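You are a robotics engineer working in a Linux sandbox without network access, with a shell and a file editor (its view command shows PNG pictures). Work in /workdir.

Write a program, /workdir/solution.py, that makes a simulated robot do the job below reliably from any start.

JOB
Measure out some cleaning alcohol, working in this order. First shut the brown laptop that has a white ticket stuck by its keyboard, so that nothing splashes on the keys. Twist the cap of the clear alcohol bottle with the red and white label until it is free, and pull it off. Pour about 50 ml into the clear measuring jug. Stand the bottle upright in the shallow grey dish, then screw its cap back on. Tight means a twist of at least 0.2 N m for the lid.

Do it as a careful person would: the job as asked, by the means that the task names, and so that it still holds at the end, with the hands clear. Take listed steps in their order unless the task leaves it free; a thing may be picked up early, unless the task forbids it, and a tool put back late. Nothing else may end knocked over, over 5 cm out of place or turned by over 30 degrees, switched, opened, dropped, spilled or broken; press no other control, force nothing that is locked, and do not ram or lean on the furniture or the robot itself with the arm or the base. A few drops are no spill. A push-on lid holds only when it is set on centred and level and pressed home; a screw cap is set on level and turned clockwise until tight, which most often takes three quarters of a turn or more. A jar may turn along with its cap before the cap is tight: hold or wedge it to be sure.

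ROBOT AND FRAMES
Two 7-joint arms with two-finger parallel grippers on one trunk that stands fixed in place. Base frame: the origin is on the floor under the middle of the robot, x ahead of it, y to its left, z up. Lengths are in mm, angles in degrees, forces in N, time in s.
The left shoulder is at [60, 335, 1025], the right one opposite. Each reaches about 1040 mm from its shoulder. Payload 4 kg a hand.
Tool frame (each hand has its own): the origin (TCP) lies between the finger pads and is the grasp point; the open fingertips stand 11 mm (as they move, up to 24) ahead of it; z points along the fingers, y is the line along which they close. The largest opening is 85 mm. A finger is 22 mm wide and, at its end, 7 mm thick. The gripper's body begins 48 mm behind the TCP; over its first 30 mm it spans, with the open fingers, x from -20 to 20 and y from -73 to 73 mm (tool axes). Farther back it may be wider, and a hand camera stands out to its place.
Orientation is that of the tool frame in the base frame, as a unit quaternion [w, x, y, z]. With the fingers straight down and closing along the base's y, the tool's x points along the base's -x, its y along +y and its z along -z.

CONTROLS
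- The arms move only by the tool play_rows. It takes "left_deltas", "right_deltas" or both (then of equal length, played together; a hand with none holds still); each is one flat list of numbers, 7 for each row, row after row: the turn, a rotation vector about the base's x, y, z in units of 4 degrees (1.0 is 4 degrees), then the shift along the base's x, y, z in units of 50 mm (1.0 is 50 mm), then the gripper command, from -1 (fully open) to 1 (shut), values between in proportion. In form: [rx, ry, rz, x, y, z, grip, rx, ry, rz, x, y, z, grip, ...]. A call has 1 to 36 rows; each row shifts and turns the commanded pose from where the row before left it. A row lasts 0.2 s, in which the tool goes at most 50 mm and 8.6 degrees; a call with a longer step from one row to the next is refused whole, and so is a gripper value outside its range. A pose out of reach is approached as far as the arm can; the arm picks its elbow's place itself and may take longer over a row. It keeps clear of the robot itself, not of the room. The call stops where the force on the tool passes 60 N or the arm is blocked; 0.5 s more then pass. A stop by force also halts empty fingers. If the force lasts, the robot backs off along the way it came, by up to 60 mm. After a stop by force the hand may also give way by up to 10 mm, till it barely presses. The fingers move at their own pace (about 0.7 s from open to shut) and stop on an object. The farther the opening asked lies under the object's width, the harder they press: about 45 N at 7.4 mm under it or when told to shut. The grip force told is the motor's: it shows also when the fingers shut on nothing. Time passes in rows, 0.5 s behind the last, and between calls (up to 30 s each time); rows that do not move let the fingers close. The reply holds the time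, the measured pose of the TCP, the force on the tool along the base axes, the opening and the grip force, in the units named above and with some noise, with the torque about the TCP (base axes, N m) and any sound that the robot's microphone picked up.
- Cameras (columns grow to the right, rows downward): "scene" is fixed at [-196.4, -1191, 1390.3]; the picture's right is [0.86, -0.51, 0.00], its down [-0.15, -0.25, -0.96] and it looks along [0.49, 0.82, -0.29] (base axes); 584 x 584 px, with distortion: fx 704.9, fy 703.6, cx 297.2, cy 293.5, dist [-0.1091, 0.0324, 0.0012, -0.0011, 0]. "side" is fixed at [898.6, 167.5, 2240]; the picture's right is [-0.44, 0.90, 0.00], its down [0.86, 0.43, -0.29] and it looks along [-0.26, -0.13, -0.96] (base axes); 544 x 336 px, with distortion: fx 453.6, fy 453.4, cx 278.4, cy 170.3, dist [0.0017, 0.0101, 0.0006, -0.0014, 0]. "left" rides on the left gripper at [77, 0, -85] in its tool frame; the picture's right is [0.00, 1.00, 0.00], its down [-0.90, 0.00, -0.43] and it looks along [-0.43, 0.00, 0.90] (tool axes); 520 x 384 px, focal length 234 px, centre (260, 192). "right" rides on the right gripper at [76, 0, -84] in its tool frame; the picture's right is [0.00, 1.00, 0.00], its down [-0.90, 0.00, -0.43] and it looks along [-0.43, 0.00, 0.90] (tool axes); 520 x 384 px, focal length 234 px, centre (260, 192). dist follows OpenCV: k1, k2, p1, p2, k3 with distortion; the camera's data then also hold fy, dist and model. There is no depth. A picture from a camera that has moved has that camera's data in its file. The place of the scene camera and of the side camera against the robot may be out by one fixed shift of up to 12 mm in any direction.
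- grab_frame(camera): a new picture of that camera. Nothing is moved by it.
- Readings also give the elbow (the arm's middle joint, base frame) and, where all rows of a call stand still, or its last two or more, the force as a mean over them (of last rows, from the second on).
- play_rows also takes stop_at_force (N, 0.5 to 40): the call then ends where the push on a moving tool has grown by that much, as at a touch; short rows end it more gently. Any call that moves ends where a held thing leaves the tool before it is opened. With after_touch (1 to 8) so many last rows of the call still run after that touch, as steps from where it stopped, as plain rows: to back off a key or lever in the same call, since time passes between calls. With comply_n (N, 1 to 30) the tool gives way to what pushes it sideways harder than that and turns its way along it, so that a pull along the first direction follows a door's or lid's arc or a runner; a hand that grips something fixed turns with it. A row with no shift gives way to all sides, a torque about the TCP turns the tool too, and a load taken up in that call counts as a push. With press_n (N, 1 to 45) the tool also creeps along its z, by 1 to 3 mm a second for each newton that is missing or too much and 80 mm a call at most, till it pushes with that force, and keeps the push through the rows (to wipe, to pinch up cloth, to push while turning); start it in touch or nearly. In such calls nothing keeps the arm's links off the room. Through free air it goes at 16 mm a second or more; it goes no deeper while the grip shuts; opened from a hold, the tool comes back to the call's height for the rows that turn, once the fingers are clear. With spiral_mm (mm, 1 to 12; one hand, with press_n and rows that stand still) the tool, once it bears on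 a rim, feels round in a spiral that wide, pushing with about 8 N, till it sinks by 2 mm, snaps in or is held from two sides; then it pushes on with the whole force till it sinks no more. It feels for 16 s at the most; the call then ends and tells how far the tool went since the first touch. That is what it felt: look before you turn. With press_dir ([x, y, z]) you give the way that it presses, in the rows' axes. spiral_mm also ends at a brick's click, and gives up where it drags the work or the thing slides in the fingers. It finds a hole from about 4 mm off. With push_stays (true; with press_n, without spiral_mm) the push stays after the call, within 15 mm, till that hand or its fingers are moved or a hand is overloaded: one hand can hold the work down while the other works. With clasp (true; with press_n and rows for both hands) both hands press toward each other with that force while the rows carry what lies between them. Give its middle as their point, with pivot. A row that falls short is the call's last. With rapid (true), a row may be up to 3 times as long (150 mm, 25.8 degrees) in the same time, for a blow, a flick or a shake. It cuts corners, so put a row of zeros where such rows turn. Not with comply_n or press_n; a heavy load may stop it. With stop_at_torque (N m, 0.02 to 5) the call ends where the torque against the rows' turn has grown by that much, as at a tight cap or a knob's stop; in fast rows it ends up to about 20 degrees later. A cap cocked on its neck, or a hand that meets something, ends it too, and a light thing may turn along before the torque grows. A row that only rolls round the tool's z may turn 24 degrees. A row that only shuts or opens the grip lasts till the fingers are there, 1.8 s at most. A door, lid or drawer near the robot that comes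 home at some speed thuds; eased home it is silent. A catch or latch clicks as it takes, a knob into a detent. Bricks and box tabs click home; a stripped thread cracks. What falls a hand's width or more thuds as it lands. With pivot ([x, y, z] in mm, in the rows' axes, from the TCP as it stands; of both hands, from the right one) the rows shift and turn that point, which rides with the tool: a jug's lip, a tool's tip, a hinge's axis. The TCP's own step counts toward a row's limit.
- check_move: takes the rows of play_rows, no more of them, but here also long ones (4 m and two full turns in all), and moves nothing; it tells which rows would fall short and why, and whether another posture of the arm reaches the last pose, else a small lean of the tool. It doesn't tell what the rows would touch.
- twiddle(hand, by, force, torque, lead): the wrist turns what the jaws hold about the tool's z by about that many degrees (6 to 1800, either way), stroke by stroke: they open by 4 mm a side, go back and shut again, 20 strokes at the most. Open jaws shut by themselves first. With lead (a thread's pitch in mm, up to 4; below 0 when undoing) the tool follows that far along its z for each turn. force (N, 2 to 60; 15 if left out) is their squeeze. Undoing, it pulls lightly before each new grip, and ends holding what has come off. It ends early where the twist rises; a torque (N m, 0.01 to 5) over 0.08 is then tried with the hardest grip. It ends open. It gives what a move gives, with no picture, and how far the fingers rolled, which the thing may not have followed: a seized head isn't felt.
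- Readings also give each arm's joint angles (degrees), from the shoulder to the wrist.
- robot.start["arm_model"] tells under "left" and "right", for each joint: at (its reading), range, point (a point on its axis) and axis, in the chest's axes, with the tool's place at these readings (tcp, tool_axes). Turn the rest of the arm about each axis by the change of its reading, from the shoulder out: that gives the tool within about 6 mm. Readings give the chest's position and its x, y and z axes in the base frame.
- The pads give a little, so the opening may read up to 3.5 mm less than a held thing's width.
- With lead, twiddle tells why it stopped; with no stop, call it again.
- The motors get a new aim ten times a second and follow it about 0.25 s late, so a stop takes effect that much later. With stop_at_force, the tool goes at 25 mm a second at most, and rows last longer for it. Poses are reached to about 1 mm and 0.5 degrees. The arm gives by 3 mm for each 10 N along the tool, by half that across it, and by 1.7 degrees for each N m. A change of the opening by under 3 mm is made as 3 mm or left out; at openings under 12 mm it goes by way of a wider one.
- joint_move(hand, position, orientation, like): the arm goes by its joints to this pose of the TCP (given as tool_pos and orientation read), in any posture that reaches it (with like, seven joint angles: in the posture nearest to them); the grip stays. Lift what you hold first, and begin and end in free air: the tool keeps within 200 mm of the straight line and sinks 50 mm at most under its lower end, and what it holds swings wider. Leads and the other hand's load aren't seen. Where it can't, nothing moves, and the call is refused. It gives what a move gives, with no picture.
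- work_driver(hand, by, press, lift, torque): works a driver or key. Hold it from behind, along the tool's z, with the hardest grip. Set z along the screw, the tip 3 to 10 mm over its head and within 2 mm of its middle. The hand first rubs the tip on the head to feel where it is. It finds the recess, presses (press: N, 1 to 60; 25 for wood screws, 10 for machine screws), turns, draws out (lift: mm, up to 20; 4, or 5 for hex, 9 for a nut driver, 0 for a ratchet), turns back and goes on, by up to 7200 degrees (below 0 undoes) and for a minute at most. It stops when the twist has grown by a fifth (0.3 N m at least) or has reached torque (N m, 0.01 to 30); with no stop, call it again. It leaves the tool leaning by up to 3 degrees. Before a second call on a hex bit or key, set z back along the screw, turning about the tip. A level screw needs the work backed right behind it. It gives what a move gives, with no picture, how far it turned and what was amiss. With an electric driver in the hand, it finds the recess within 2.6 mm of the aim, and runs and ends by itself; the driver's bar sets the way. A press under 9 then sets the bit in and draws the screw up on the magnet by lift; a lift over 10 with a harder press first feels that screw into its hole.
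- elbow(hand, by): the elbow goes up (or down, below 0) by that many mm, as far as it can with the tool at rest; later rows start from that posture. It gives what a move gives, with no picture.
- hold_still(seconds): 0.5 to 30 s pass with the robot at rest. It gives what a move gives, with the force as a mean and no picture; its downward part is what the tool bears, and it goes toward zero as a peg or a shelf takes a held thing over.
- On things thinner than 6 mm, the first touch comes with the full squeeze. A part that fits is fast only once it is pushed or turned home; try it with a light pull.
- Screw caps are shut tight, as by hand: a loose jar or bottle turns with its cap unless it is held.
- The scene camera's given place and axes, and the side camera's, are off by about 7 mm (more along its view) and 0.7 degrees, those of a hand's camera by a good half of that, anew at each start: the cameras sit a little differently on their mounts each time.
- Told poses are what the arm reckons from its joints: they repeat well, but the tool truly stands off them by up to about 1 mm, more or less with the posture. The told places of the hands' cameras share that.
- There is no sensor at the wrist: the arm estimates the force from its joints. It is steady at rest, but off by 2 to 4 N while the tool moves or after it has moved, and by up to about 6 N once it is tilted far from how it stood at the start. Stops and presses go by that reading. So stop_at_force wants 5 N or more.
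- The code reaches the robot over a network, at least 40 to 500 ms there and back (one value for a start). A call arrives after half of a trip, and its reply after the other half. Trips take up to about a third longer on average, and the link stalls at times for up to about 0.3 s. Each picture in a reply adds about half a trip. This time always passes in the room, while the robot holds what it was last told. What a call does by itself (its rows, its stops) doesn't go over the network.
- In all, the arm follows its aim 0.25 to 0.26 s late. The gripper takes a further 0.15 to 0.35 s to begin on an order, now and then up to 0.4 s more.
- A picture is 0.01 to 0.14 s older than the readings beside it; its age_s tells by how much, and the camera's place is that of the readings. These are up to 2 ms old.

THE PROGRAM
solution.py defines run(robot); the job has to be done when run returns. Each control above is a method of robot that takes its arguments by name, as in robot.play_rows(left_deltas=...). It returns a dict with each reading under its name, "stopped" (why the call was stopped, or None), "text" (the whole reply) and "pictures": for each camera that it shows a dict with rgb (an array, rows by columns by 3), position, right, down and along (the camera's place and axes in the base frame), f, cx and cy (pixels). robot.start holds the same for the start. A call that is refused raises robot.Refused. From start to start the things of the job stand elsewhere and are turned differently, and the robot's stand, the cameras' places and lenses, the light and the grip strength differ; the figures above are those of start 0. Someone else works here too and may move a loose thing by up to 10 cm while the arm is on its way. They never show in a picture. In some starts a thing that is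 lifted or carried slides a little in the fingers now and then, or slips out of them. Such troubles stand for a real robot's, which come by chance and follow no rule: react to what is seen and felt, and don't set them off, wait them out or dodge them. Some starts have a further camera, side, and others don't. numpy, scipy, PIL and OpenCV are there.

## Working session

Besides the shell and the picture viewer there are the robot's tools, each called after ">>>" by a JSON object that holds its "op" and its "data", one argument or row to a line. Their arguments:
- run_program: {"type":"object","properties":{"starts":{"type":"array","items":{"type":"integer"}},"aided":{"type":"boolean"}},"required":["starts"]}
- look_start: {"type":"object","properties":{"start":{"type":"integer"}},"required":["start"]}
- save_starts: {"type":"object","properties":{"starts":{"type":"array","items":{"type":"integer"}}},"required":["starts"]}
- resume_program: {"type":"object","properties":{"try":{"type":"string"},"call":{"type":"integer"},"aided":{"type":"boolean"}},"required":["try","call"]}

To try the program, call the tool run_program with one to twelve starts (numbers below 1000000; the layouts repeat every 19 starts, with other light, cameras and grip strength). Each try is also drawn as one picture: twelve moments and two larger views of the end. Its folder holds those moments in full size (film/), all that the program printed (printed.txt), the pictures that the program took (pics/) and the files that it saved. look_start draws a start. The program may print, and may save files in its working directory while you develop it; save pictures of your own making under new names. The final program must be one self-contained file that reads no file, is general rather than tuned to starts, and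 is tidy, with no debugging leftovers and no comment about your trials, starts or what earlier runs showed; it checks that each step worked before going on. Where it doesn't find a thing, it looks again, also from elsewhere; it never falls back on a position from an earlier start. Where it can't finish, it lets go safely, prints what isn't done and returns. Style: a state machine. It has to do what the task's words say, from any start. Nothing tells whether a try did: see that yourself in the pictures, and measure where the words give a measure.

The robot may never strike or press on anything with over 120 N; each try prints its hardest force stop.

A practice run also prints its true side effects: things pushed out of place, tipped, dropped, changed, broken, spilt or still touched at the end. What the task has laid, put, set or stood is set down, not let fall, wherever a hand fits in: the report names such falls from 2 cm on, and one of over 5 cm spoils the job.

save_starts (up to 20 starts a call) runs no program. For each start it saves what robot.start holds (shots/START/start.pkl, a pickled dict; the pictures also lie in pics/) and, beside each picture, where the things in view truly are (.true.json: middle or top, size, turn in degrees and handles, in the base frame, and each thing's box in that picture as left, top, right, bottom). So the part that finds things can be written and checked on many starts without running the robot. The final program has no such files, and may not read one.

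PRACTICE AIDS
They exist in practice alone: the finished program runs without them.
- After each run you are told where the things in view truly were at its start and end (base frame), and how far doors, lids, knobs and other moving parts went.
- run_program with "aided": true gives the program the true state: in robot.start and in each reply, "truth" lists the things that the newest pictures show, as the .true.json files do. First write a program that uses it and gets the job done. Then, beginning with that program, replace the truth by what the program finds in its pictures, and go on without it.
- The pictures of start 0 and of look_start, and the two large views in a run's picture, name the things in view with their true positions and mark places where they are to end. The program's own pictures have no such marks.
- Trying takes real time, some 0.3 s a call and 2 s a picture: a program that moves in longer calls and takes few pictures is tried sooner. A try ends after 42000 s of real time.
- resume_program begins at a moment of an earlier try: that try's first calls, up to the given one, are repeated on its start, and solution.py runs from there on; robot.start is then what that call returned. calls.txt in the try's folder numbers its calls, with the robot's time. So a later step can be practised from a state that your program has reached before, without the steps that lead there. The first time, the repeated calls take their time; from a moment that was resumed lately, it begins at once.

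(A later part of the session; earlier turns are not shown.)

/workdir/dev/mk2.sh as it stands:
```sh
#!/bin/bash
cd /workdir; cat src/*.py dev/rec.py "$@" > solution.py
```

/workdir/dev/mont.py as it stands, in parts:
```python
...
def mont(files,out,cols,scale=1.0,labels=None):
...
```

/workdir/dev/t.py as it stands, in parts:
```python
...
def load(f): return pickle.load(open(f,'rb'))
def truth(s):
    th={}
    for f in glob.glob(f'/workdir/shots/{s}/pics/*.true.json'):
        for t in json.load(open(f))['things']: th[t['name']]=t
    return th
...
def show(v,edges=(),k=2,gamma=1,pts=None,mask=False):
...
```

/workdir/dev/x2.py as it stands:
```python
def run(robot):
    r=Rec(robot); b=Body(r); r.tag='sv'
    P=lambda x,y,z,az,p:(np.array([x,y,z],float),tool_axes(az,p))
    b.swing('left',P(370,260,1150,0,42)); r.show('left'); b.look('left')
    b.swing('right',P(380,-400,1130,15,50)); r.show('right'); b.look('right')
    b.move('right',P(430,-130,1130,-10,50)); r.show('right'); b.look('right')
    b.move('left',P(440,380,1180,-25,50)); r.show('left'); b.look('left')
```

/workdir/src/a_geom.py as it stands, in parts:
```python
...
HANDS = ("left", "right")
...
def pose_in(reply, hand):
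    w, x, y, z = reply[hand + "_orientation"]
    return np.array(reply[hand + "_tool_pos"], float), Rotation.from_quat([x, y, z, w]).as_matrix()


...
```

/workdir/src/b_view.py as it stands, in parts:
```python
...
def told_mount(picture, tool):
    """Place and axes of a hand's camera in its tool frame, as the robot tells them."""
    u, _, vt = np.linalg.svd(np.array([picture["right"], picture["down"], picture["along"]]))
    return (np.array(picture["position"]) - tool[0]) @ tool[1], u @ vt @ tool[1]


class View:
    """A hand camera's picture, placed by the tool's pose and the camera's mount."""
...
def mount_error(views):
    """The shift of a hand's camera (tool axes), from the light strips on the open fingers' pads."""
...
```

>>> {"op": "run_program", "data": {
  "starts": [100,101,102,103],
  "aided": true
}}

```text
start 100: the program ran to its end; ended at 29 s after 12 calls; force stops 0; side effects: none; picture: runs/008_start100/film.png
truly, at the start (base frame, mm): ticketed laptop lid middle [859.0, 244.0, 914.0], turned to 70.0 degrees (shut 0.0, open 112.0); alcohol bottle middle [683.0, -60.0, 844.0], turned 5.0 degrees; measuring jug middle [679.0, -321.0, 832.0], turned -126.0 degrees; parts dish middle [800.0, -120.0, 766.0], turned 90.0 degrees
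truly, at the end (base frame, mm): ticketed laptop lid middle [859.0, 244.0, 914.0], turned to 70.0 degrees (shut 0.0, open 112.0); alcohol bottle middle [683.0, -60.0, 844.0], turned 5.0 degrees; measuring jug middle [679.0, -321.0, 832.0], turned -126.0 degrees; parts dish middle [800.0, -120.0, 766.0], turned 90.0 degrees; lid middle [683.0, -60.0, 923.0], turned 4.0 degrees
truly, parts that move: ticketed laptop lid turns from 0 (shut) to 112 (open) degrees: 70 at the start, 70 to 70 on the way, 70 at the end
 t 10.6 real 29 left [369.8, 260.2, 1150.0] F [-1.4, -0.8, -0.1] T [0.11, -0.1, 0.08] w 85.3 0.0 q [22, -30, -7, 125, 26, 44, -42] elb 1389
 t 17.6 real 47 right [379.7, -399.8, 1130.1] F [-0.8, 0.5, -0.1] T [0.1, 0.43, 0.25] w 85.3 0.1 q [-34, -19, 6, 119, -35, 60, 68] elb 1423
 t 22.9 real 60 right [430.2, -130.6, 1130.2] F [0.6, -1.7, -1.9] T [0.26, 0.14, 0.48] w 85.3 0.1 q [-61, -39, -64, 105, -27, 55, -12] elb 1347
 t 27.2 real 71 left [439.7, 379.8, 1180.7] F [-0.9, 0.4, -0.3] T [-0.04, -0.09, -0.13] w 85.3 0.0 q [63, -35, 51, 105, 18, 59, 13] elb 1373

start 101: the program ran to its end; ended at 20 s after 12 calls; force stops 0; side effects: none; picture: runs/008_start101/film.png
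truly, at the start (base frame, mm): ticketed laptop lid middle [859.0, 294.0, 914.0], turned to 70.0 degrees (shut 0.0, open 112.0); alcohol bottle middle [546.0, -43.0, 844.0], turned 178.0 degrees; measuring jug middle [722.0, -329.0, 832.0], turned 18.0 degrees; parts dish middle [800.0, -70.0, 766.0], turned 90.0 degrees; lid middle [546.0, -43.0, 923.0], turned 178.0 degrees
truly, at the end (base frame, mm): ticketed laptop lid middle [859.0, 294.0, 914.0], turned to 70.0 degrees (shut 0.0, open 112.0); alcohol bottle middle [546.0, -43.0, 844.0], turned 178.0 degrees; measuring jug middle [722.0, -329.0, 832.0], turned 18.0 degrees; parts dish middle [800.0, -70.0, 766.0], turned 90.0 degrees; lid middle [546.0, -43.0, 923.0], turned 178.0 degrees
truly, parts that move: ticketed laptop lid turns from 0 (shut) to 112 (open) degrees: 70 at the start, 70 to 70 on the way, 70 at the end
 t 5.2 real 13 left [369.8, 259.6, 1150.1] F [1.8, 1.0, 1.2] T [0.06, 0.23, 0.01] w 85.3 0.0 q [25, -30, -7, 125, 29, 45, -46] elb 1390
 t 11.2 real 30 right [379.7, -399.7, 1129.8] F [0.6, -0.3, 0.2] T [0.25, 0.25, 0.21] w 85.3 0.1 q [-35, -19, 6, 119, -36, 60, 69] elb 1423
 t 15.6 real 41 right [430.7, -130.0, 1130.1] F [-0.3, 0.0, 0.6] T [0.26, -0.19, 0.0] w 85.3 0.1 q [-61, -39, -64, 104, -26, 55, -13] elb 1349
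 t 19.1 real 50 left [440.7, 379.8, 1180.1] F [3.0, -0.1, 1.7] T [0.17, 0.37, -0.16] w 85.3 0.1 q [64, -36, 51, 105, 20, 59, 11] elb 1368

start 102: the program ran to its end; ended at 28 s after 12 calls; force stops 0; side effects: none; picture: runs/008_start102/film.png
truly, at the start (base frame, mm): ticketed laptop lid middle [859.0, 244.0, 914.0], turned to 70.0 degrees (shut 0.0, open 112.0); alcohol bottle middle [698.0, -58.0, 844.0], turned -165.0 degrees; measuring jug middle [542.0, -159.0, 832.0], turned -105.0 degrees; parts dish middle [800.0, -120.0, 766.0], turned 90.0 degrees; lid middle [698.0, -58.0, 923.0], turned -165.0 degrees
truly, at the end (base frame, mm): ticketed laptop lid middle [859.0, 244.0, 914.0], turned to 70.0 degrees (shut 0.0, open 112.0); alcohol bottle middle [698.0, -58.0, 844.0], turned -165.0 degrees; measuring jug middle [542.0, -159.0, 832.0], turned -105.0 degrees; parts dish middle [800.0, -120.0, 766.0], turned 90.0 degrees; lid middle [698.0, -58.0, 923.0], turned -165.0 degrees
truly, parts that move: ticketed laptop lid turns from 0 (shut) to 112 (open) degrees: 70 at the start, 70 to 70 on the way, 70 at the end
 t 10.7 real 24 left [370.1, 259.8, 1149.9] F [1.4, -1.3, 0.0] T [0.24, 0.28, -0.02] w 85.1 0.0 q [22, -30, -8, 125, 27, 44, -43] elb 1389
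 t 17.2 real 40 right [380.4, -400.0, 1130.0] F [-0.7, 0.6, 1.4] T [-0.06, 0.01, -0.17] w 85.1 0.0 q [-35, -19, 6, 119, -36, 60, 69] elb 1424
 t 22.4 real 51 right [429.7, -130.3, 1129.8] F [0.0, 0.1, 0.8] T [0.03, -0.02, 0.18] w 85.1 0.1 q [-61, -39, -64, 105, -26, 55, -13] elb 1347
 t 26.5 real 61 left [440.1, 379.8, 1180.3] F [-0.5, -1.5, 0.1] T [0.16, 0.02, 0.1] w 85.1 0.1 q [63, -35, 51, 105, 18, 58, 13] elb 1373

start 103: the program ran to its end; ended at 24 s after 12 calls; force stops 0; side effects: none; picture: runs/008_start103/film.png
truly, at the start (base frame, mm): ticketed laptop lid middle [809.0, 344.0, 914.0], turned to 70.0 degrees (shut 0.0, open 112.0); alcohol bottle middle [493.0, 25.0, 844.0], turned 3.0 degrees; measuring jug middle [563.0, -182.0, 832.0], turned 139.0 degrees; parts dish middle [750.0, -20.0, 766.0], turned 90.0 degrees; lid middle [493.0, 25.0, 923.0], turned 3.0 degrees
truly, at the end (base frame, mm): ticketed laptop lid middle [809.0, 344.0, 914.0], turned to 70.0 degrees (shut 0.0, open 112.0); alcohol bottle middle [493.0, 25.0, 844.0], turned 3.0 degrees; measuring jug middle [563.0, -182.0, 832.0], turned 139.0 degrees; parts dish middle [750.0, -20.0, 766.0], turned 90.0 degrees; lid middle [493.0, 25.0, 923.0], turned 3.0 degrees
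truly, parts that move: ticketed laptop lid turns from 0 (shut) to 112 (open) degrees: 70 at the start, 70 to 70 on the way, 70 at the end
 t 9.9 real 24 left [370.2, 259.8, 1149.5] F [-0.6, 1.3, 1.9] T [-0.15, 0.31, 0.01] w 85.2 0.1 q [22, -30, -8, 126, 27, 44, -43] elb 1390
 t 15.4 real 38 right [380.1, -399.8, 1130.6] F [1.0, -0.1, -2.1] T [-0.11, -0.15, 0.19] w 85.2 0.1 q [-34, -19, 7, 119, -36, 60, 69] elb 1422
 t 19.6 real 49 right [430.4, -129.5, 1130.4] F [0.3, 0.1, -1.2] T [-0.46, -0.24, 0.3] w 85.2 0.1 q [-61, -39, -64, 104, -26, 55, -13] elb 1349
 t 22.8 real 58 left [440.1, 380.4, 1180.3] F [-0.9, 2.4, 0.9] T [-0.19, 0.09, -0.36] w 85.2 0.0 q [63, -35, 51, 105, 18, 58, 13] elb 1373
```

```bash
cd /workdir; ls runs
```

```text
002_start0
003_start4
004_start4
005_start4
006_start4
007_start4
008_start100
008_start101
008_start102
008_start103
```

```bash
cd /workdir; for d in runs/008_*; do ls -l --time-style=full-iso $d | awk '{print $7,$9}' | tr '\n' ' '; echo; done; ls runs/008_start100/*
```

```text
  09:59:06.347056791 001_sv_left.pkl 09:59:23.946351129 002_sv_right.pkl 09:59:37.125882376 003_sv_right.pkl 09:59:47.666636455 004_sv_left.pkl 00:00:00.000000000 calls.txt 09:59:59.601857925 film 00:00:00.000000000 film.png 09:59:47.656227927 pics 09:59:43.012605886 printed.txt 09:58:31.340402972 solution.py 09:58:31.995825541 start.pkl 
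  09:58:48.235436976 001_sv_left.pkl 09:59:04.220837670 002_sv_right.pkl 09:59:14.826215336 003_sv_right.pkl 09:59:23.688085234 004_sv_left.pkl 00:00:00.000000000 calls.txt 09:59:35.637856914 film 00:00:00.000000000 film.png 09:59:23.678883558 pics 09:59:20.288484723 printed.txt 09:58:29.636400673 solution.py 09:58:30.212122585 start.pkl 
  09:58:54.909827660 001_sv_left.pkl 09:59:10.851013792 002_sv_right.pkl 09:59:20.890849513 003_sv_right.pkl 09:59:31.485048581 004_sv_left.pkl 00:00:00.000000000 calls.txt 09:59:42.429857200 film 00:00:00.000000000 film.png 09:59:31.475518104 pics 09:59:26.812608829 printed.txt 09:58:24.842483434 solution.py 09:58:25.609605253 start.pkl 
  09:58:54.607869754 001_sv_left.pkl 09:59:08.856435786 002_sv_right.pkl 09:59:19.107502338 003_sv_right.pkl 09:59:27.715760695 004_sv_left.pkl 00:00:00.000000000 calls.txt 09:59:39.405857073 film 00:00:00.000000000 film.png 09:59:27.706469048 pics 09:59:24.458388435 printed.txt 09:58:25.655933346 solution.py 09:58:26.255940685 start.pkl 
runs/008_start100/001_sv_left.pkl
runs/008_start100/002_sv_right.pkl
runs/008_start100/003_sv_right.pkl
runs/008_start100/004_sv_left.pkl
runs/008_start100/calls.txt
runs/008_start100/film.png
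runs/008_start100/printed.txt
runs/008_start100/solution.py
runs/008_start100/start.pkl

runs/008_start100/film:
00_0s.png
01_0s.png
02_11s.png
03_11s.png
04_18s.png
05_18s.png
06_23s.png
07_23s.png
08_29s.png
09_29s.png
10_29s.png
11_29s.png

runs/008_start100/pics:
000_left.json
000_left.png
000_right.json
000_right.png
000_scene.json
000_scene.png
000_side.json
000_side.png
004_left.json
004_left.png
008_right.json
008_right.png
012_right.json
012_right.png
016_left.json
016_left.png
```

```bash
cd /workdir; cat dev/mont.py; cat dev/x_lib.py
```

```text
import sys,cv2,numpy as np
def mont(files,out,cols,scale=1.0,labels=None):
    ims=[cv2.imread(f) if isinstance(f,str) else f for f in files]
    ims=[cv2.resize(i,None,fx=scale,fy=scale,interpolation=cv2.INTER_AREA if scale<1 else cv2.INTER_CUBIC) for i in ims]
    h=max(i.shape[0] for i in ims);w=max(i.shape[1] for i in ims)
    rows=(len(ims)+cols-1)//cols
    M=np.zeros((rows*h,cols*w,3),np.uint8)
    for k,i in enumerate(ims):
        i=i.copy()
        lab=labels[k] if labels else (files[k].split('/')[-1] if isinstance(files[k],str) else str(k))
        cv2.putText(i,str(lab),(3,14),0,0.5,(0,255,255),1)
        M[k//cols*h:k//cols*h+i.shape[0],k%cols*w:k%cols*w+i.shape[1]]=i
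    cv2.imwrite(out,M)
if __name__=='__main__':
    mont(sys.argv[4:],sys.argv[1],int(sys.argv[2]),float(sys.argv[3]))
import cv2, time, json, pickle
np.set_printoptions(precision=1,suppress=True,linewidth=160)
def q2R(q): return Rot.from_quat([q[1],q[2],q[3],q[0]]).as_matrix()
def R2q(R):
    x,y,z,w=Rot.from_matrix(R).as_quat(); return [float(w),float(x),float(y),float(z)]
def g_of(w): return float(np.clip(1-2*w/85.0,-1,1))
class X:
    def __init__(s,robot):
        s.r=robot; s.last=robot.start
        s.grip={h:(-1.0 if s.last[h+'_grip_width']>80 else 1.0) for h in('left','right')}
        if 'arm_model' in s.last:
            s.ch={h:Chain(s.last['arm_model'][h],np.array(s.last['chest position'])) for h in s.grip}
        s.truth={}; s.note(s.last); s.n=0
    def note(s,o):
        if 'left_tool_pos' in o: s.last=o
        tr=o.get('truth')
        if tr:
            if isinstance(tr,dict): tr=tr.get('things',[])
            for t in tr: s.truth[t['name']]=t
        return o
    def pose(s,h): return np.array(s.last[h+'_tool_pos']),q2R(s.last[h+'_orientation'])
    def q(s,h): return np.array(s.last[h+'_joint angles'])
    def show(s,h,tag=''):
        o=s.last; p,R=s.pose(h)
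        print(tag,'t',o['clock'],h,p,'z',np.round(R[:,2],2).tolist(),'F',o[h+'_force'],'T',o[h+'_ft_torque'],'w',o[h+'_grip_width'],o[h+'_gripper_force'],'q',s.q(h),'stop',o['stopped'],{k:v for k,v in o.items() if 'sound' in k or 'hear' in k})
    def rows(s,h,poses,grip=None,**kw):
        if grip is not None: s.grip[h]=grip
        p,R=s.pose(h); rows=[]
        for pp,RR in poses:
            rows.append([*(np.degrees(Rot.from_matrix(RR@R.T).as_rotvec())/4),*((pp-p)/50),s.grip[h]]); p,R=pp,RR
        for i in range(0,len(rows),36):
            o=s.note(s.r.play_rows(**{h+'_deltas':[float(v) for r in rows[i:i+36] for v in r]},**kw))
            if o['stopped']: break
        return o
    def go(s,h,pos=None,R=None,grip=None,v=30,w=7,**kw):
        p0,R0=s.pose(h); pos=p0 if pos is None else np.array(pos,float); R=R0 if R is None else R
        rv=Rot.from_matrix(R@R0.T).as_rotvec()
        n=int(max(1,np.ceil(np.linalg.norm(pos-p0)/v),np.ceil(np.degrees(np.linalg.norm(rv))/w)))
        return s.rows(h,[(p0+(pos-p0)*k/n,Rot.from_rotvec(rv*k/n).as_matrix()@R0) for k in range(1,n+1)],grip,**kw)
    def jm(s,h,pos,R,like=None):
        kw={} if like is None else {'like':[float(v) for v in like]}
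        return s.note(s.r.joint_move(hand=h,position=[float(v) for v in pos],orientation=R2q(R),**kw))
    def pic(s,cam,name=None):
        o=s.note(s.r.grab_frame(camera=cam)); p=o['pictures'][cam]
        if name:
            cv2.imwrite(name+'.png',p['rgb'][...,::-1])
            pickle.dump(dict(pic=p,truth=dict(s.truth),last={k:v for k,v in s.last.items() if k not in('pictures','truth')}),open(name+'.pkl','wb'))
        return p
def best_ik(ch,p,R,h,near=None,n=25):
    rng=np.random.default_rng(0); best=None
    sg=1
    az=np.degrees(np.arctan2(p[1]-(335 if h=='left' else -335),p[0]-60))
    for k in range(n):
        q0=np.array([-az if h=='left' else az,30,0,90,0,0,0])+rng.normal(size=7)*[30,20,30,15,70,40,70]*(k>0)
        q,e=ch.ik(p,R,q0)
        if e>1: continue
        P=ch.fk(q)[2]
        m=np.minimum(q-ch.lo,ch.hi-q)
        c=-P[3][2]/10+np.sum(np.maximum(0,40-m)**2)/20+(np.abs(q[[0,2,4,6]])**2).sum()/1500
        if near is not None: c+=np.abs(q-near).sum()/10
        if best is None or c<best[0]: best=(c,q)
    return None if best is None else best[1]
def jgo(x,h,p,R):
    q=best_ik(x.ch[h],np.array(p,float),R,h); print('like',q)
    o=x.jm(h,p,R,q); x.show(h,'jm'); return o
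def close_lid(x):
    L=x.truth['ticketed laptop lid']; P=np.array(L['pivot'])+[0,60,0]
    def pose(a,r=235,off=5):
        pitch=np.interp(a,[0,45,90],[78,48,45])
        R=tool(0,pitch); c,s=np.cos(np.radians(a)),np.sin(np.radians(a))
        tip=P+r*np.array([-c,0,s])+off*np.array([s,0,c])
        return tip-R[:,2]*24,R
    p,R=pose(88,r=255)
    jgo(x,'left',p+[-60,0,90],R)
    x.go('left',p+[0,0,60],R,grip=1); x.go('left',p,R); x.show('left','behind')
    x.pic('scene','lid0')
    for a0,a1 in((88,70),(70,55),(55,40),(40,20),(20,6)):
        x.rows('left',[pose(a,r=np.interp(a,[45,88],[235,255])) for a in np.arange(a0-2,a1-.1,-2)]); x.show('left','a%d'%a1); print(x.truth['ticketed laptop lid']['now'])
        if a1==55: x.pic('scene','lid1')
    p,R=x.pose('left')
    o=x.go('left',p-[0,0,45],v=3,stop_at_force=15); x.show('left','press'); print(x.truth['ticketed laptop lid']['now'],o['text'][-300:])
    x.pic('scene','lid2')
    x.go('left',x.pose('left')[0]+[0,0,200]); print(x.truth['ticketed laptop lid']['now'])
def cap_pose(c,az,pitch=50):
    """c: centre of the cap's underside"""
    R=tool(az,pitch); return c-R[:,2]*22.5+R[:,0]*11,R
def tr(x,n): 
    t=x.truth[n]; return n,t['centre'],t.get('yaw'),t.get('tilt')
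def pour_pose(lip,az,th,side,L=90,phi=15):
    a=np.array([np.cos(np.radians(az)),np.sin(np.radians(az)),0]); d=side*np.array([-a[1],a[0],0])
    Q=rot(np.cross([0,0,1],d),th); b=Q@[0,0,1]
    return lip-Q@d*12-b*L, Q@tool(az,phi)
HANDPTS=np.array([[x_,s*y_,z_] for s in(1,-1) for x_,y_,z_ in [(11,45,18),(-11,45,18),(14,58,-15),(-14,58,-15),(20,70,-48),(-20,70,-48),(20,70,-78),(-20,70,-78),(35,40,-100),(-55,25,-100),(-55,25,-130),(95,22,-85),(0,48,-200),(0,50,-310),(75,48,-170),(-48,0,-310)]],float)
def pour_clear(J,az,th,side,back=15,gap=12):
    d=side*np.array([-np.sin(np.radians(az)),np.cos(np.radians(az)),0])
    p,R=pour_pose(J-back*d,az,th,side)
    b=R@tool(az,15).T@[0,0,1]
    low=min((p+HANDPTS[:8].tolist()[0][0]*0+HANDPTS@R.T)[:,2].min(), p[2]-78*b[2]-32*np.sin(np.radians(th)))
    return p+[0,0,J[2]+gap-low],R
```

```bash
cd /workdir; sed -i "s/; r.show('left')//g; s/; r.show('right')//g" dev/x2.py; dev/mk2.sh dev/x2.py
```

```text
(no output)
```

>>> {"op": "run_program", "data": {
  "starts": [104,105,106,107,108,109,110,111,112,113,114,115],
  "aided": true
}}

```text
start 104: the program ran to its end; ended at 20 s after 12 calls; force stops 0; side effects: none; picture: runs/009_start104/film.png
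truly, at the start (base frame, mm): ticketed laptop lid middle [809.0, 144.0, 914.0], turned to 70.0 degrees (shut 0.0, open 112.0); alcohol bottle middle [650.0, -240.0, 844.0], turned -27.0 degrees; measuring jug middle [554.0, -415.0, 832.0], turned -24.0 degrees; parts dish middle [750.0, -220.0, 766.0], turned 90.0 degrees; lid middle [650.0, -240.0, 923.0], turned -27.0 degrees; computer mouse middle [638.0, 599.0, 777.0], turned -80.0 degrees
truly, at the end (base frame, mm): ticketed laptop lid middle [809.0, 144.0, 914.0], turned to 70.0 degrees (shut 0.0, open 112.0); alcohol bottle middle [650.0, -240.0, 844.0], turned -27.0 degrees; measuring jug middle [554.0, -415.0, 832.0], turned -24.0 degrees; parts dish middle [750.0, -220.0, 766.0], turned 90.0 degrees; lid middle [650.0, -240.0, 923.0], turned -27.0 degrees
truly, parts that move: ticketed laptop lid turns from 0 (shut) to 112 (open) degrees: 70 at the start, 70 to 70 on the way, 70 at the end

start 105: the program ran to its end; ended at 29 s after 12 calls; force stops 0; side effects: none; picture: runs/009_start105/film.png
truly, at the start (base frame, mm): ticketed laptop lid middle [909.0, 244.0, 914.0], turned to 70.0 degrees (shut 0.0, open 112.0); alcohol bottle middle [579.0, -6.0, 844.0], turned -59.0 degrees; measuring jug middle [797.0, -401.0, 832.0], turned 89.0 degrees; parts dish middle [850.0, -120.0, 766.0], turned 90.0 degrees; lid middle [579.0, -6.0, 923.0], turned -59.0 degrees
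truly, at the end (base frame, mm): ticketed laptop lid middle [909.0, 244.0, 914.0], turned to 70.0 degrees (shut 0.0, open 112.0); alcohol bottle middle [579.0, -6.0, 844.0], turned -59.0 degrees; measuring jug middle [797.0, -401.0, 832.0], turned 89.0 degrees; parts dish middle [850.0, -120.0, 766.0], turned 90.0 degrees; lid middle [579.0, -6.0, 923.0], turned -59.0 degrees
truly, parts that move: ticketed laptop lid turns from 0 (shut) to 112 (open) degrees: 70 at the start, 70 to 70 on the way, 70 at the end

start 106: the program ran to its end; ended at 27 s after 12 calls; force stops 0; side effects: none; picture: runs/009_start106/film.png
truly, at the start (base frame, mm): ticketed laptop lid middle [809.0, 344.0, 914.0], turned to 70.0 degrees (shut 0.0, open 112.0); alcohol bottle middle [558.0, 60.0, 844.0], turned 36.0 degrees; measuring jug middle [516.0, -218.0, 832.0], turned 83.0 degrees; parts dish middle [750.0, -20.0, 766.0], turned 90.0 degrees; lid middle [558.0, 60.0, 923.0], turned 36.0 degrees
truly, at the end (base frame, mm): ticketed laptop lid middle [809.0, 344.0, 914.0], turned to 70.0 degrees (shut 0.0, open 112.0); alcohol bottle middle [558.0, 60.0, 844.0], turned 36.0 degrees; measuring jug middle [516.0, -218.0, 832.0], turned 83.0 degrees; parts dish middle [750.0, -20.0, 766.0], turned 90.0 degrees; lid middle [558.0, 60.0, 923.0], turned 36.0 degrees
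truly, parts that move: ticketed laptop lid turns from 0 (shut) to 112 (open) degrees: 70 at the start, 70 to 70 on the way, 70 at the end

start 107: the program ran to its end; ended at 27 s after 12 calls; force stops 0; side effects: none; picture: runs/009_start107/film.png
truly, at the start (base frame, mm): ticketed laptop lid middle [759.0, 144.0, 914.0], turned to 70.0 degrees (shut 0.0, open 112.0); alcohol bottle middle [566.0, -236.0, 844.0], turned -95.0 degrees; measuring jug middle [548.0, -444.0, 832.0], turned -65.0 degrees; parts dish middle [700.0, -220.0, 766.0], turned 90.0 degrees; lid middle [566.0, -236.0, 923.0], turned -95.0 degrees; computer mouse middle [588.0, 599.0, 777.0], turned -80.0 degrees
truly, at the end (base frame, mm): ticketed laptop lid middle [759.0, 144.0, 914.0], turned to 70.0 degrees (shut 0.0, open 112.0); alcohol bottle middle [566.0, -236.0, 844.0], turned -95.0 degrees; measuring jug middle [548.0, -444.0, 832.0], turned -65.0 degrees; parts dish middle [700.0, -220.0, 766.0], turned 90.0 degrees; lid middle [566.0, -236.0, 923.0], turned -95.0 degrees
truly, parts that move: ticketed laptop lid turns from 0 (shut) to 112 (open) degrees: 70 at the start, 70 to 70 on the way, 70 at the end

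start 108: the program ran to its end; ended at 26 s after 12 calls; force stops 0; side effects: none; picture: runs/009_start108/film.png
truly, at the start (base frame, mm): ticketed laptop lid middle [909.0, 194.0, 914.0], turned to 70.0 degrees (shut 0.0, open 112.0); alcohol bottle middle [581.0, -114.0, 844.0], turned 44.0 degrees; measuring jug middle [654.0, -291.0, 832.0], turned -108.0 degrees; parts dish middle [850.0, -170.0, 766.0], turned 90.0 degrees; lid middle [581.0, -114.0, 923.0], turned 44.0 degrees
truly, at the end (base frame, mm): ticketed laptop lid middle [909.0, 194.0, 914.0], turned to 70.0 degrees (shut 0.0, open 112.0); alcohol bottle middle [581.0, -114.0, 844.0], turned 44.0 degrees; measuring jug middle [654.0, -291.0, 832.0], turned -108.0 degrees; parts dish middle [850.0, -170.0, 766.0], turned 90.0 degrees; lid middle [581.0, -114.0, 923.0], turned 44.0 degrees
truly, parts that move: ticketed laptop lid turns from 0 (shut) to 112 (open) degrees: 70 at the start, 70 to 70 on the way, 70 at the end

start 109: the program ran to its end; ended at 23 s after 12 calls; force stops 0; side effects: none; picture: runs/009_start109/film.png
truly, at the start (base frame, mm): ticketed laptop lid middle [709.0, 144.0, 914.0], turned to 70.0 degrees (shut 0.0, open 112.0); alcohol bottle middle [406.0, -120.0, 844.0], turned -68.0 degrees; measuring jug middle [425.0, -446.0, 832.0], turned 63.0 degrees; parts dish middle [650.0, -220.0, 766.0], turned 90.0 degrees; lid middle [406.0, -120.0, 923.0], turned -68.0 degrees; computer mouse middle [538.0, 599.0, 777.0], turned -80.0 degrees
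truly, at the end (base frame, mm): ticketed laptop lid middle [709.0, 144.0, 914.0], turned to 70.0 degrees (shut 0.0, open 112.0); alcohol bottle middle [406.0, -120.0, 844.0], turned -68.0 degrees; measuring jug middle [425.0, -446.0, 832.0], turned 63.0 degrees; parts dish middle [650.0, -220.0, 766.0], turned 90.0 degrees; lid middle [406.0, -120.0, 923.0], turned -68.0 degrees
truly, parts that move: ticketed laptop lid turns from 0 (shut) to 112 (open) degrees: 70 at the start, 70 to 70 on the way, 70 at the end

start 110: the program ran to its end; ended at 26 s after 12 calls; force stops 0; side effects: none; picture: runs/009_start110/film.png
truly, at the start (base frame, mm): ticketed laptop lid middle [759.0, 144.0, 914.0], turned to 70.0 degrees (shut 0.0, open 112.0); alcohol bottle middle [547.0, -258.0, 844.0], turned -148.0 degrees; measuring jug middle [579.0, -457.0, 832.0], turned -16.0 degrees; parts dish middle [700.0, -220.0, 766.0], turned 90.0 degrees; lid middle [547.0, -258.0, 923.0], turned -149.0 degrees; computer mouse middle [588.0, 599.0, 777.0], turned -80.0 degrees
truly, at the end (base frame, mm): ticketed laptop lid middle [759.0, 144.0, 914.0], turned to 70.0 degrees (shut 0.0, open 112.0); alcohol bottle middle [547.0, -258.0, 844.0], turned -148.0 degrees; measuring jug middle [579.0, -457.0, 832.0], turned -16.0 degrees; parts dish middle [700.0, -220.0, 766.0], turned 90.0 degrees; lid middle [547.0, -258.0, 923.0], turned -149.0 degrees
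truly, parts that move: ticketed laptop lid turns from 0 (shut) to 112 (open) degrees: 70 at the start, 70 to 70 on the way, 70 at the end

start 111: the program ran to its end; ended at 28 s after 12 calls; force stops 0; side effects: none; picture: runs/009_start111/film.png
truly, at the start (base frame, mm): ticketed laptop lid middle [759.0, 294.0, 914.0], turned to 70.0 degrees (shut 0.0, open 112.0); alcohol bottle middle [461.0, 152.0, 844.0], turned -140.0 degrees; measuring jug middle [574.0, -241.0, 832.0], turned 18.0 degrees; parts dish middle [700.0, -70.0, 766.0], turned 90.0 degrees; lid middle [461.0, 152.0, 923.0], turned -140.0 degrees
truly, at the end (base frame, mm): ticketed laptop lid middle [759.0, 294.0, 914.0], turned to 70.0 degrees (shut 0.0, open 112.0); alcohol bottle middle [461.0, 152.0, 844.0], turned -140.0 degrees; measuring jug middle [574.0, -241.0, 832.0], turned 18.0 degrees; parts dish middle [700.0, -70.0, 766.0], turned 90.0 degrees; lid middle [461.0, 152.0, 923.0], turned -140.0 degrees
truly, parts that move: ticketed laptop lid turns from 0 (shut) to 112 (open) degrees: 70 at the start, 70 to 70 on the way, 70 at the end

start 112: the program ran to its end; ended at 22 s after 12 calls; force stops 0; side effects: none; picture: runs/009_start112/film.png
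truly, at the start (base frame, mm): ticketed laptop lid middle [859.0, 194.0, 914.0], turned to 70.0 degrees (shut 0.0, open 112.0); alcohol bottle middle [571.0, -67.0, 844.0], turned -92.0 degrees; measuring jug middle [710.0, -458.0, 832.0], turned -120.0 degrees; parts dish middle [800.0, -170.0, 766.0], turned 90.0 degrees; lid middle [571.0, -67.0, 923.0], turned -92.0 degrees
truly, at the end (base frame, mm): ticketed laptop lid middle [859.0, 194.0, 914.0], turned to 70.0 degrees (shut 0.0, open 112.0); alcohol bottle middle [571.0, -67.0, 844.0], turned -92.0 degrees; measuring jug middle [710.0, -458.0, 832.0], turned -120.0 degrees; parts dish middle [800.0, -170.0, 766.0], turned 90.0 degrees; lid middle [571.0, -67.0, 923.0], turned -92.0 degrees
truly, parts that move: ticketed laptop lid turns from 0 (shut) to 112 (open) degrees: 70 at the start, 70 to 70 on the way, 70 at the end

start 113: the program ran to its end; ended at 24 s after 12 calls; force stops 0; side effects: none; picture: runs/009_start113/film.png
truly, at the start (base frame, mm): ticketed laptop lid middle [809.0, 194.0, 914.0], turned to 70.0 degrees (shut 0.0, open 112.0); alcohol bottle middle [503.0, -83.0, 844.0], turned 134.0 degrees; measuring jug middle [616.0, -449.0, 832.0], turned 113.0 degrees; parts dish middle [750.0, -170.0, 766.0], turned 90.0 degrees; lid middle [503.0, -83.0, 923.0], turned 133.0 degrees
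truly, at the end (base frame, mm): ticketed laptop lid middle [809.0, 194.0, 914.0], turned to 70.0 degrees (shut 0.0, open 112.0); alcohol bottle middle [503.0, -83.0, 844.0], turned 134.0 degrees; measuring jug middle [616.0, -449.0, 832.0], turned 113.0 degrees; parts dish middle [750.0, -170.0, 766.0], turned 90.0 degrees; lid middle [503.0, -83.0, 923.0], turned 133.0 degrees
truly, parts that move: ticketed laptop lid turns from 0 (shut) to 112 (open) degrees: 70 at the start, 70 to 70 on the way, 70 at the end

start 114: the program ran to its end; ended at 28 s after 12 calls; force stops 0; side effects: none; picture: runs/009_start114/film.png
truly, at the start (base frame, mm): ticketed laptop lid middle [759.0, 244.0, 914.0], turned to 70.0 degrees (shut 0.0, open 112.0); alcohol bottle middle [456.0, 124.0, 844.0], turned 114.0 degrees; measuring jug middle [456.0, -427.0, 832.0], turned -122.0 degrees; parts dish middle [700.0, -120.0, 766.0], turned 90.0 degrees; lid middle [456.0, 124.0, 923.0], turned 114.0 degrees
truly, at the end (base frame, mm): ticketed laptop lid middle [759.0, 244.0, 914.0], turned to 70.0 degrees (shut 0.0, open 112.0); alcohol bottle middle [456.0, 124.0, 844.0], turned 114.0 degrees; measuring jug middle [456.0, -427.0, 832.0], turned -122.0 degrees; parts dish middle [700.0, -120.0, 766.0], turned 90.0 degrees; lid middle [456.0, 124.0, 923.0], turned 114.0 degrees
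truly, parts that move: ticketed laptop lid turns from 0 (shut) to 112 (open) degrees: 70 at the start, 70 to 70 on the way, 70 at the end

start 115: the program ran to its end; ended at 29 s after 12 calls; force stops 0; side effects: none; picture: runs/009_start115/film.png
truly, at the start (base frame, mm): ticketed laptop lid middle [909.0, 144.0, 914.0], turned to 70.0 degrees (shut 0.0, open 112.0); alcohol bottle middle [686.0, -186.0, 844.0], turned 96.0 degrees; measuring jug middle [603.0, -393.0, 832.0], turned 6.0 degrees; parts dish middle [850.0, -220.0, 766.0], turned 90.0 degrees; lid middle [686.0, -186.0, 923.0], turned 96.0 degrees
truly, at the end (base frame, mm): ticketed laptop lid middle [909.0, 144.0, 914.0], turned to 70.0 degrees (shut 0.0, open 112.0); alcohol bottle middle [686.0, -186.0, 844.0], turned 96.0 degrees; measuring jug middle [603.0, -393.0, 832.0], turned 6.0 degrees; parts dish middle [850.0, -220.0, 766.0], turned 90.0 degrees; lid middle [686.0, -186.0, 923.0], turned 96.0 degrees
truly, parts that move: ticketed laptop lid turns from 0 (shut) to 112 (open) degrees: 70 at the start, 70 to 70 on the way, 70 at the end
```

```bash
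cd /workdir; for d in runs/009_*; do ls -l --time-style=full-iso $d | awk '/start.pkl|004_sv/{print $7,$9}' | tr '\n' ' '; echo; done
```

```text
10:03:11.408567462 004_sv_left.pkl 10:02:21.435499679 start.pkl 
10:04:08.085404281 004_sv_left.pkl 10:03:06.560892125 start.pkl 
10:04:45.111377774 004_sv_left.pkl 10:03:50.333867657 start.pkl 
10:04:37.596903319 004_sv_left.pkl 10:03:37.343724343 start.pkl 
10:03:55.682337109 004_sv_left.pkl 10:02:51.447713285 start.pkl 
10:03:11.489189660 004_sv_left.pkl 10:02:19.025175495 start.pkl 
10:04:33.232971008 004_sv_left.pkl 10:03:38.796579342 start.pkl 
10:02:26.712632143 004_sv_left.pkl 10:01:26.198811971 start.pkl 
10:03:23.617309325 004_sv_left.pkl 10:02:31.413077855 start.pkl 
10:02:04.309610359 004_sv_left.pkl 10:01:05.118834133 start.pkl 
10:02:36.195080966 004_sv_left.pkl 10:01:33.584589003 start.pkl 
10:02:40.695547725 004_sv_left.pkl 10:01:30.850481828 start.pkl 
```

```bash
cd /workdir; cat >> dev/t.py <<'EOF'
def rundir(s): return sorted(glob.glob(f'/workdir/runs/*_start{s}'))[-1]
def rmounts(d):
    f=d+'/mounts.pk'
    if os.path.exists(f): return load(f)
    st=load(d+'/start.pkl'); M={}
    for h in HANDS:
        m=told_mount(st['pictures'][h],pose_in(st,h)); e=mount_error([View(st['pictures'][h],pose_in(st,h),85,m)]); M[h]=(m[0]+e,m[1])
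    try: pickle.dump(M,open(f,'wb'))
    except OSError: pass
    return M
def rviews(d,pat='*',start=False,M=None):
    M=M or rmounts(d); V=[]; T={}
    if start:
        st=load(d+'/start.pkl')
        V=[View(st['pictures'][h],pose_in(st,h),85,M[h]) for h in HANDS]
    for f in sorted(glob.glob(d+f'/[0-9]{pat}.pkl')):
        h=f[:-4].split('_')[-1]
        if h not in HANDS: continue
        x=load(f); v=View(x['pic'],pose_in(x['last'],h),x['last'][h+'_grip_width'],M[h]); v.truth=x['truth']; v.name=os.path.basename(f)[:-4]; v.last=x['last']; V.append(v)
    return V
EOF
cat > /tmp/a.py <<'EOF'
exec(open('/workdir/dev/t.py').read())
ims=[]
for s in (100,104,109):
    V=rviews(rundir(s)); ims+=[show(v,k=1) for v in V]
mont(ims,'/workdir/view/a.png',4)
for k,t in V[-1].truth.items(): print(k,t)
EOF
python3 /tmp/a.py
```

```text
ticketed laptop lid {'name': 'ticketed laptop lid', 'centre': [709.0, 144.0, 914.0], 'handles': [[663.0, 143.0, 1039.0]], 'moves': 'turns', 'axis': [-0.02, 1.0, 0.0], 'pivot': [755.0, 145.0, 786.0], 'now': 70.0, 'shut_open': [0.0, 112.0]}
alcohol bottle {'name': 'alcohol bottle', 'centre': [406.0, -120.0, 844.0], 'size': [64.0, 64.0, 168.0], 'yaw': -68.0, 'tilt': 0, 'foot_top_z': [760.0, 928.0]}
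measuring jug {'name': 'measuring jug', 'centre': [425.0, -446.0, 832.0], 'size': [173.0, 120.0, 145.0], 'yaw': 63.0, 'tilt': 0, 'foot_top_z': [760.0, 905.0], 'handles': [[461.0, -374.0, 840.0]]}
parts dish {'name': 'parts dish', 'centre': [650.0, -220.0, 766.0], 'size': [130.0, 90.0, 12.0], 'yaw': 90.0, 'tilt': 0, 'foot_top_z': [760.0, 772.0]}
lid {'name': 'lid', 'centre': [406.0, -120.0, 923.0], 'size': [30.0, 30.0, 16.0], 'yaw': -68.0, 'tilt': 0, 'foot_top_z': [915.0, 931.0]}
computer mouse {'name': 'computer mouse', 'centre': [538.0, 599.0, 777.0], 'size': [62.0, 110.0, 35.0], 'yaw': -80.0, 'tilt': 0, 'foot_top_z': [760.0, 795.0]}
```

View /workdir/view/a.png

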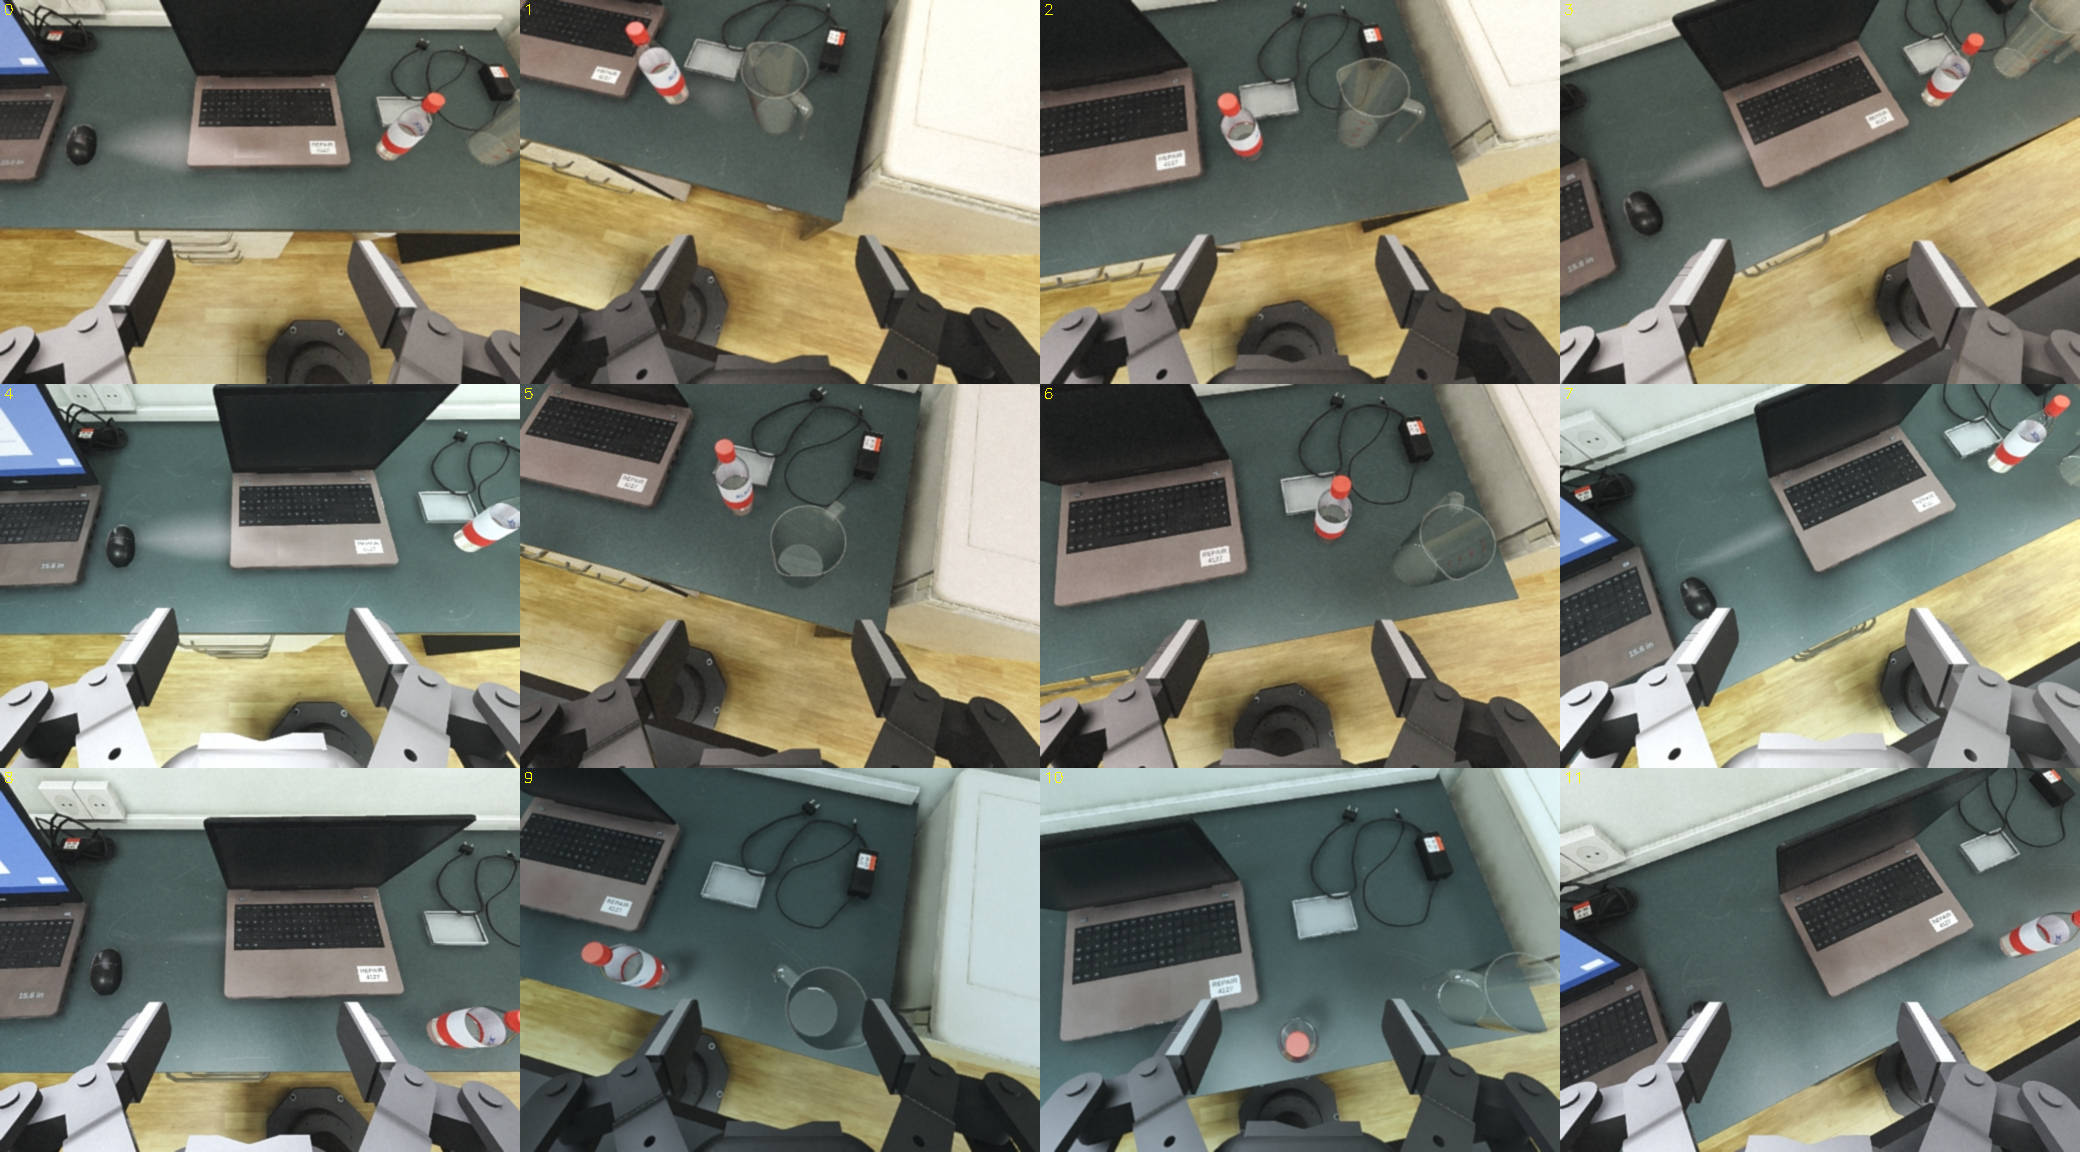

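```bash
cd /workdir; ls runs/007_start4; cut -c1-200 runs/007_start4/printed.txt | head -70; cat dev/x1.py
```

```text
calls.txt
film
film.png
l_0.pkl
l_0.png
l_84_0.pkl
l_84_0.png
l_84_1.pkl
l_84_1.png
l_84_2.pkl
l_84_2.png
l_87_0.pkl
l_87_0.png
l_87_1.pkl
l_87_1.png
l_87_2.pkl
l_87_2.png
l_90_0.pkl
l_90_0.png
l_90_1.pkl
l_90_1.png
l_90_2.pkl
l_90_2.png
l_done84.pkl
l_done84.png
l_done87.pkl
l_done87.png
l_done90.pkl
l_done90.png
pics
printed.txt
r_0.pkl
r_0.png
r_84_0.pkl
r_84_0.png
r_84_1.pkl
r_84_1.png
r_84_2.pkl
r_84_2.png
r_87_0.pkl
r_87_0.png
r_87_1.pkl
r_87_1.png
r_87_2.pkl
r_87_2.png
r_90_0.pkl
r_90_0.png
r_90_1.pkl
r_90_1.png
r_90_2.pkl
r_90_2.png
r_done84.pkl
r_done84.png
r_done87.pkl
r_done87.png
r_done90.pkl
r_done90.png
solution.py
 t 168.7 right [ 469.6 -689.8 1039. ] z [0.47, 0.67, -0.57] F [-1.0, -2.5, -0.5] T [0.33, -0.3, 0.16] w 29.2 19.8 q [ -85.4   81.5 -111.2   53.2   39.8  100.1   70. ] stop None {}
[(0, array([ 587., -432.,  995.])), (20, array([ 612., -416., 1001.])), (40, array([ 633., -402.,  997.])), (60, array([ 647., -393.,  984.])), (80, array([ 653., -389.,  987.])), (90, array([ 652., -
over t 174.7 left [ 587.1 -431.6  994.6] z [0.53, -0.81, -0.26] F [-4.8, -1.5, -0.1] T [0.22, -0.01, 0.55] w 59.2 27.3 q [ 54.7  59.    0.6  62.9   8.7 -17.1  -8. ] stop None {}
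up [-0.35, -0.32] [] 29.73994755744934
th t 191.5 left [ 652.9 -389.1  987.2] z [0.74, -0.67, -0.02] F [-4.6, -2.0, 0.3] T [0.21, 0.23, 0.81] w 59.2 27.2 q [ 79.6  80.   65.6  64.8 -14.  -26.8  31.8] stop None {}
th 84 [0.22, 0.21] [] 799.5183670520782
th 84 [0.19, 0.25] [] 1327.7216351032257
th 84 [0.28, 0.28] [] 1735.4532043933868
up [1.01, 1.03] [] 2303.8611419200897
th t 233.3 left [ 653.1 -389.7  988.2] z [0.74, -0.67, -0.01] F [-6.4, -1.4, -0.7] T [0.15, 0.17, 0.77] w 59.2 26.5 q [ 80.   81.   67.3  64.7 -14.1 -27.   33.1] stop None {}
th 87 [0.06, 0.08] [] 3348.8881707191467
th 87 [0.11, 0.11] [] 3829.2725126743317
th 87 [0.04, 0.08] [] 4325.78799366951
up [-1.24, -1.25] [] 4742.433509588242
th t 275.8 left [ 652.5 -390.2  986.8] z [0.74, -0.67, 0.01] F [-7.2, 0.1, 1.7] T [0.31, 0.25, 0.71] w 59.2 27.1 q [ 80.6  82.8  69.8  64.6 -16.4 -27.1  35.1] stop None {}
th 90 [1.87, 1.9] [] 5732.226237535477
th 90 [1.99, 2.02] [] 6534.605668544769
th 90 [2.06, 2.06] [] 7128.183927297592
up [1.52, 1.5] [] 7467.823207139969
{'name': 'measuring jug', 'centre': [564.0, -447.0, 832.0], 'size': [173.0, 120.0, 145.0], 'yaw': -144.0, 'tilt': 0, 'foot_top_z': [760.0, 905.0], 'handles': [[499.0, -494.0, 840.0]]}
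def run(robot):
    x=X(robot); x.grip={'left':g_of(52),'right':g_of(22)}
    J=np.array([564,-447,905.]); az=-57; side=-1
    x.go('right',[470,-690,1040],tool(55,35),v=25,w=4); x.show('right')
    P=lambda th: pour_clear(J,az,th,side)
    print([(t,P(t)[0].round()) for t in (0,20,40,60,80,90,100)])
    x.go('left',P(0)[0]*[0,0,1]+x.pose('left')[0]*[1,1,0],v=20)
    x.go('left',*P(0),v=20,w=3); x.show('left','over'); x.pic('left','l_0'); x.pic('right','r_0')
    def weigh(tag,n=2,sec=3):
        out=[]
        for k in range(n):
            o=x.note(robot.hold_still(seconds=sec)); out.append(o['left_mean force'][2])
        print(tag,out,[k for k in o if not k.startswith(('left_','right_','chest'))][3:-2],time.time()-t0)
    t0=time.time()
    def tilt(a,b,step=4): return x.rows('left',[P(t) for t in np.linspace(a,b,int(np.ceil(abs(b-a)/step))+1)[1:]])
    weigh('up')
    for t in (84,87,90):
        tilt(0,76); tilt(76,t,1)
        x.show('left','th')
        for k in range(3):
            x.pic('left','l_%d_%d'%(t,k)); x.pic('right','r_%d_%d'%(t,k)); weigh('th %d'%t,2,1.5)
        tilt(t,0); weigh('up')
        x.pic('left','l_done%d'%t); x.pic('right','r_done%d'%t)
    print(x.truth['measuring jug'])
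```

```bash
cd /workdir; cat > /tmp/a.py <<'EOF'
exec(open('/workdir/dev/t.py').read())
d='/workdir/runs/007_start4/'
ims=[cv2.imread(d+n+'.png')[:300,130:390] for n in ('l_0','l_done84','l_done87','l_done90')]
ims+=[cv2.imread(d+n+'.png')[:300,130:390] for n in ('l_84_0','l_87_0','l_87_2','l_90_2')]
mont(ims,'/workdir/view/a.png',4,2.0)
EOF
python3 /tmp/a.py
```

```text
(no output)
```

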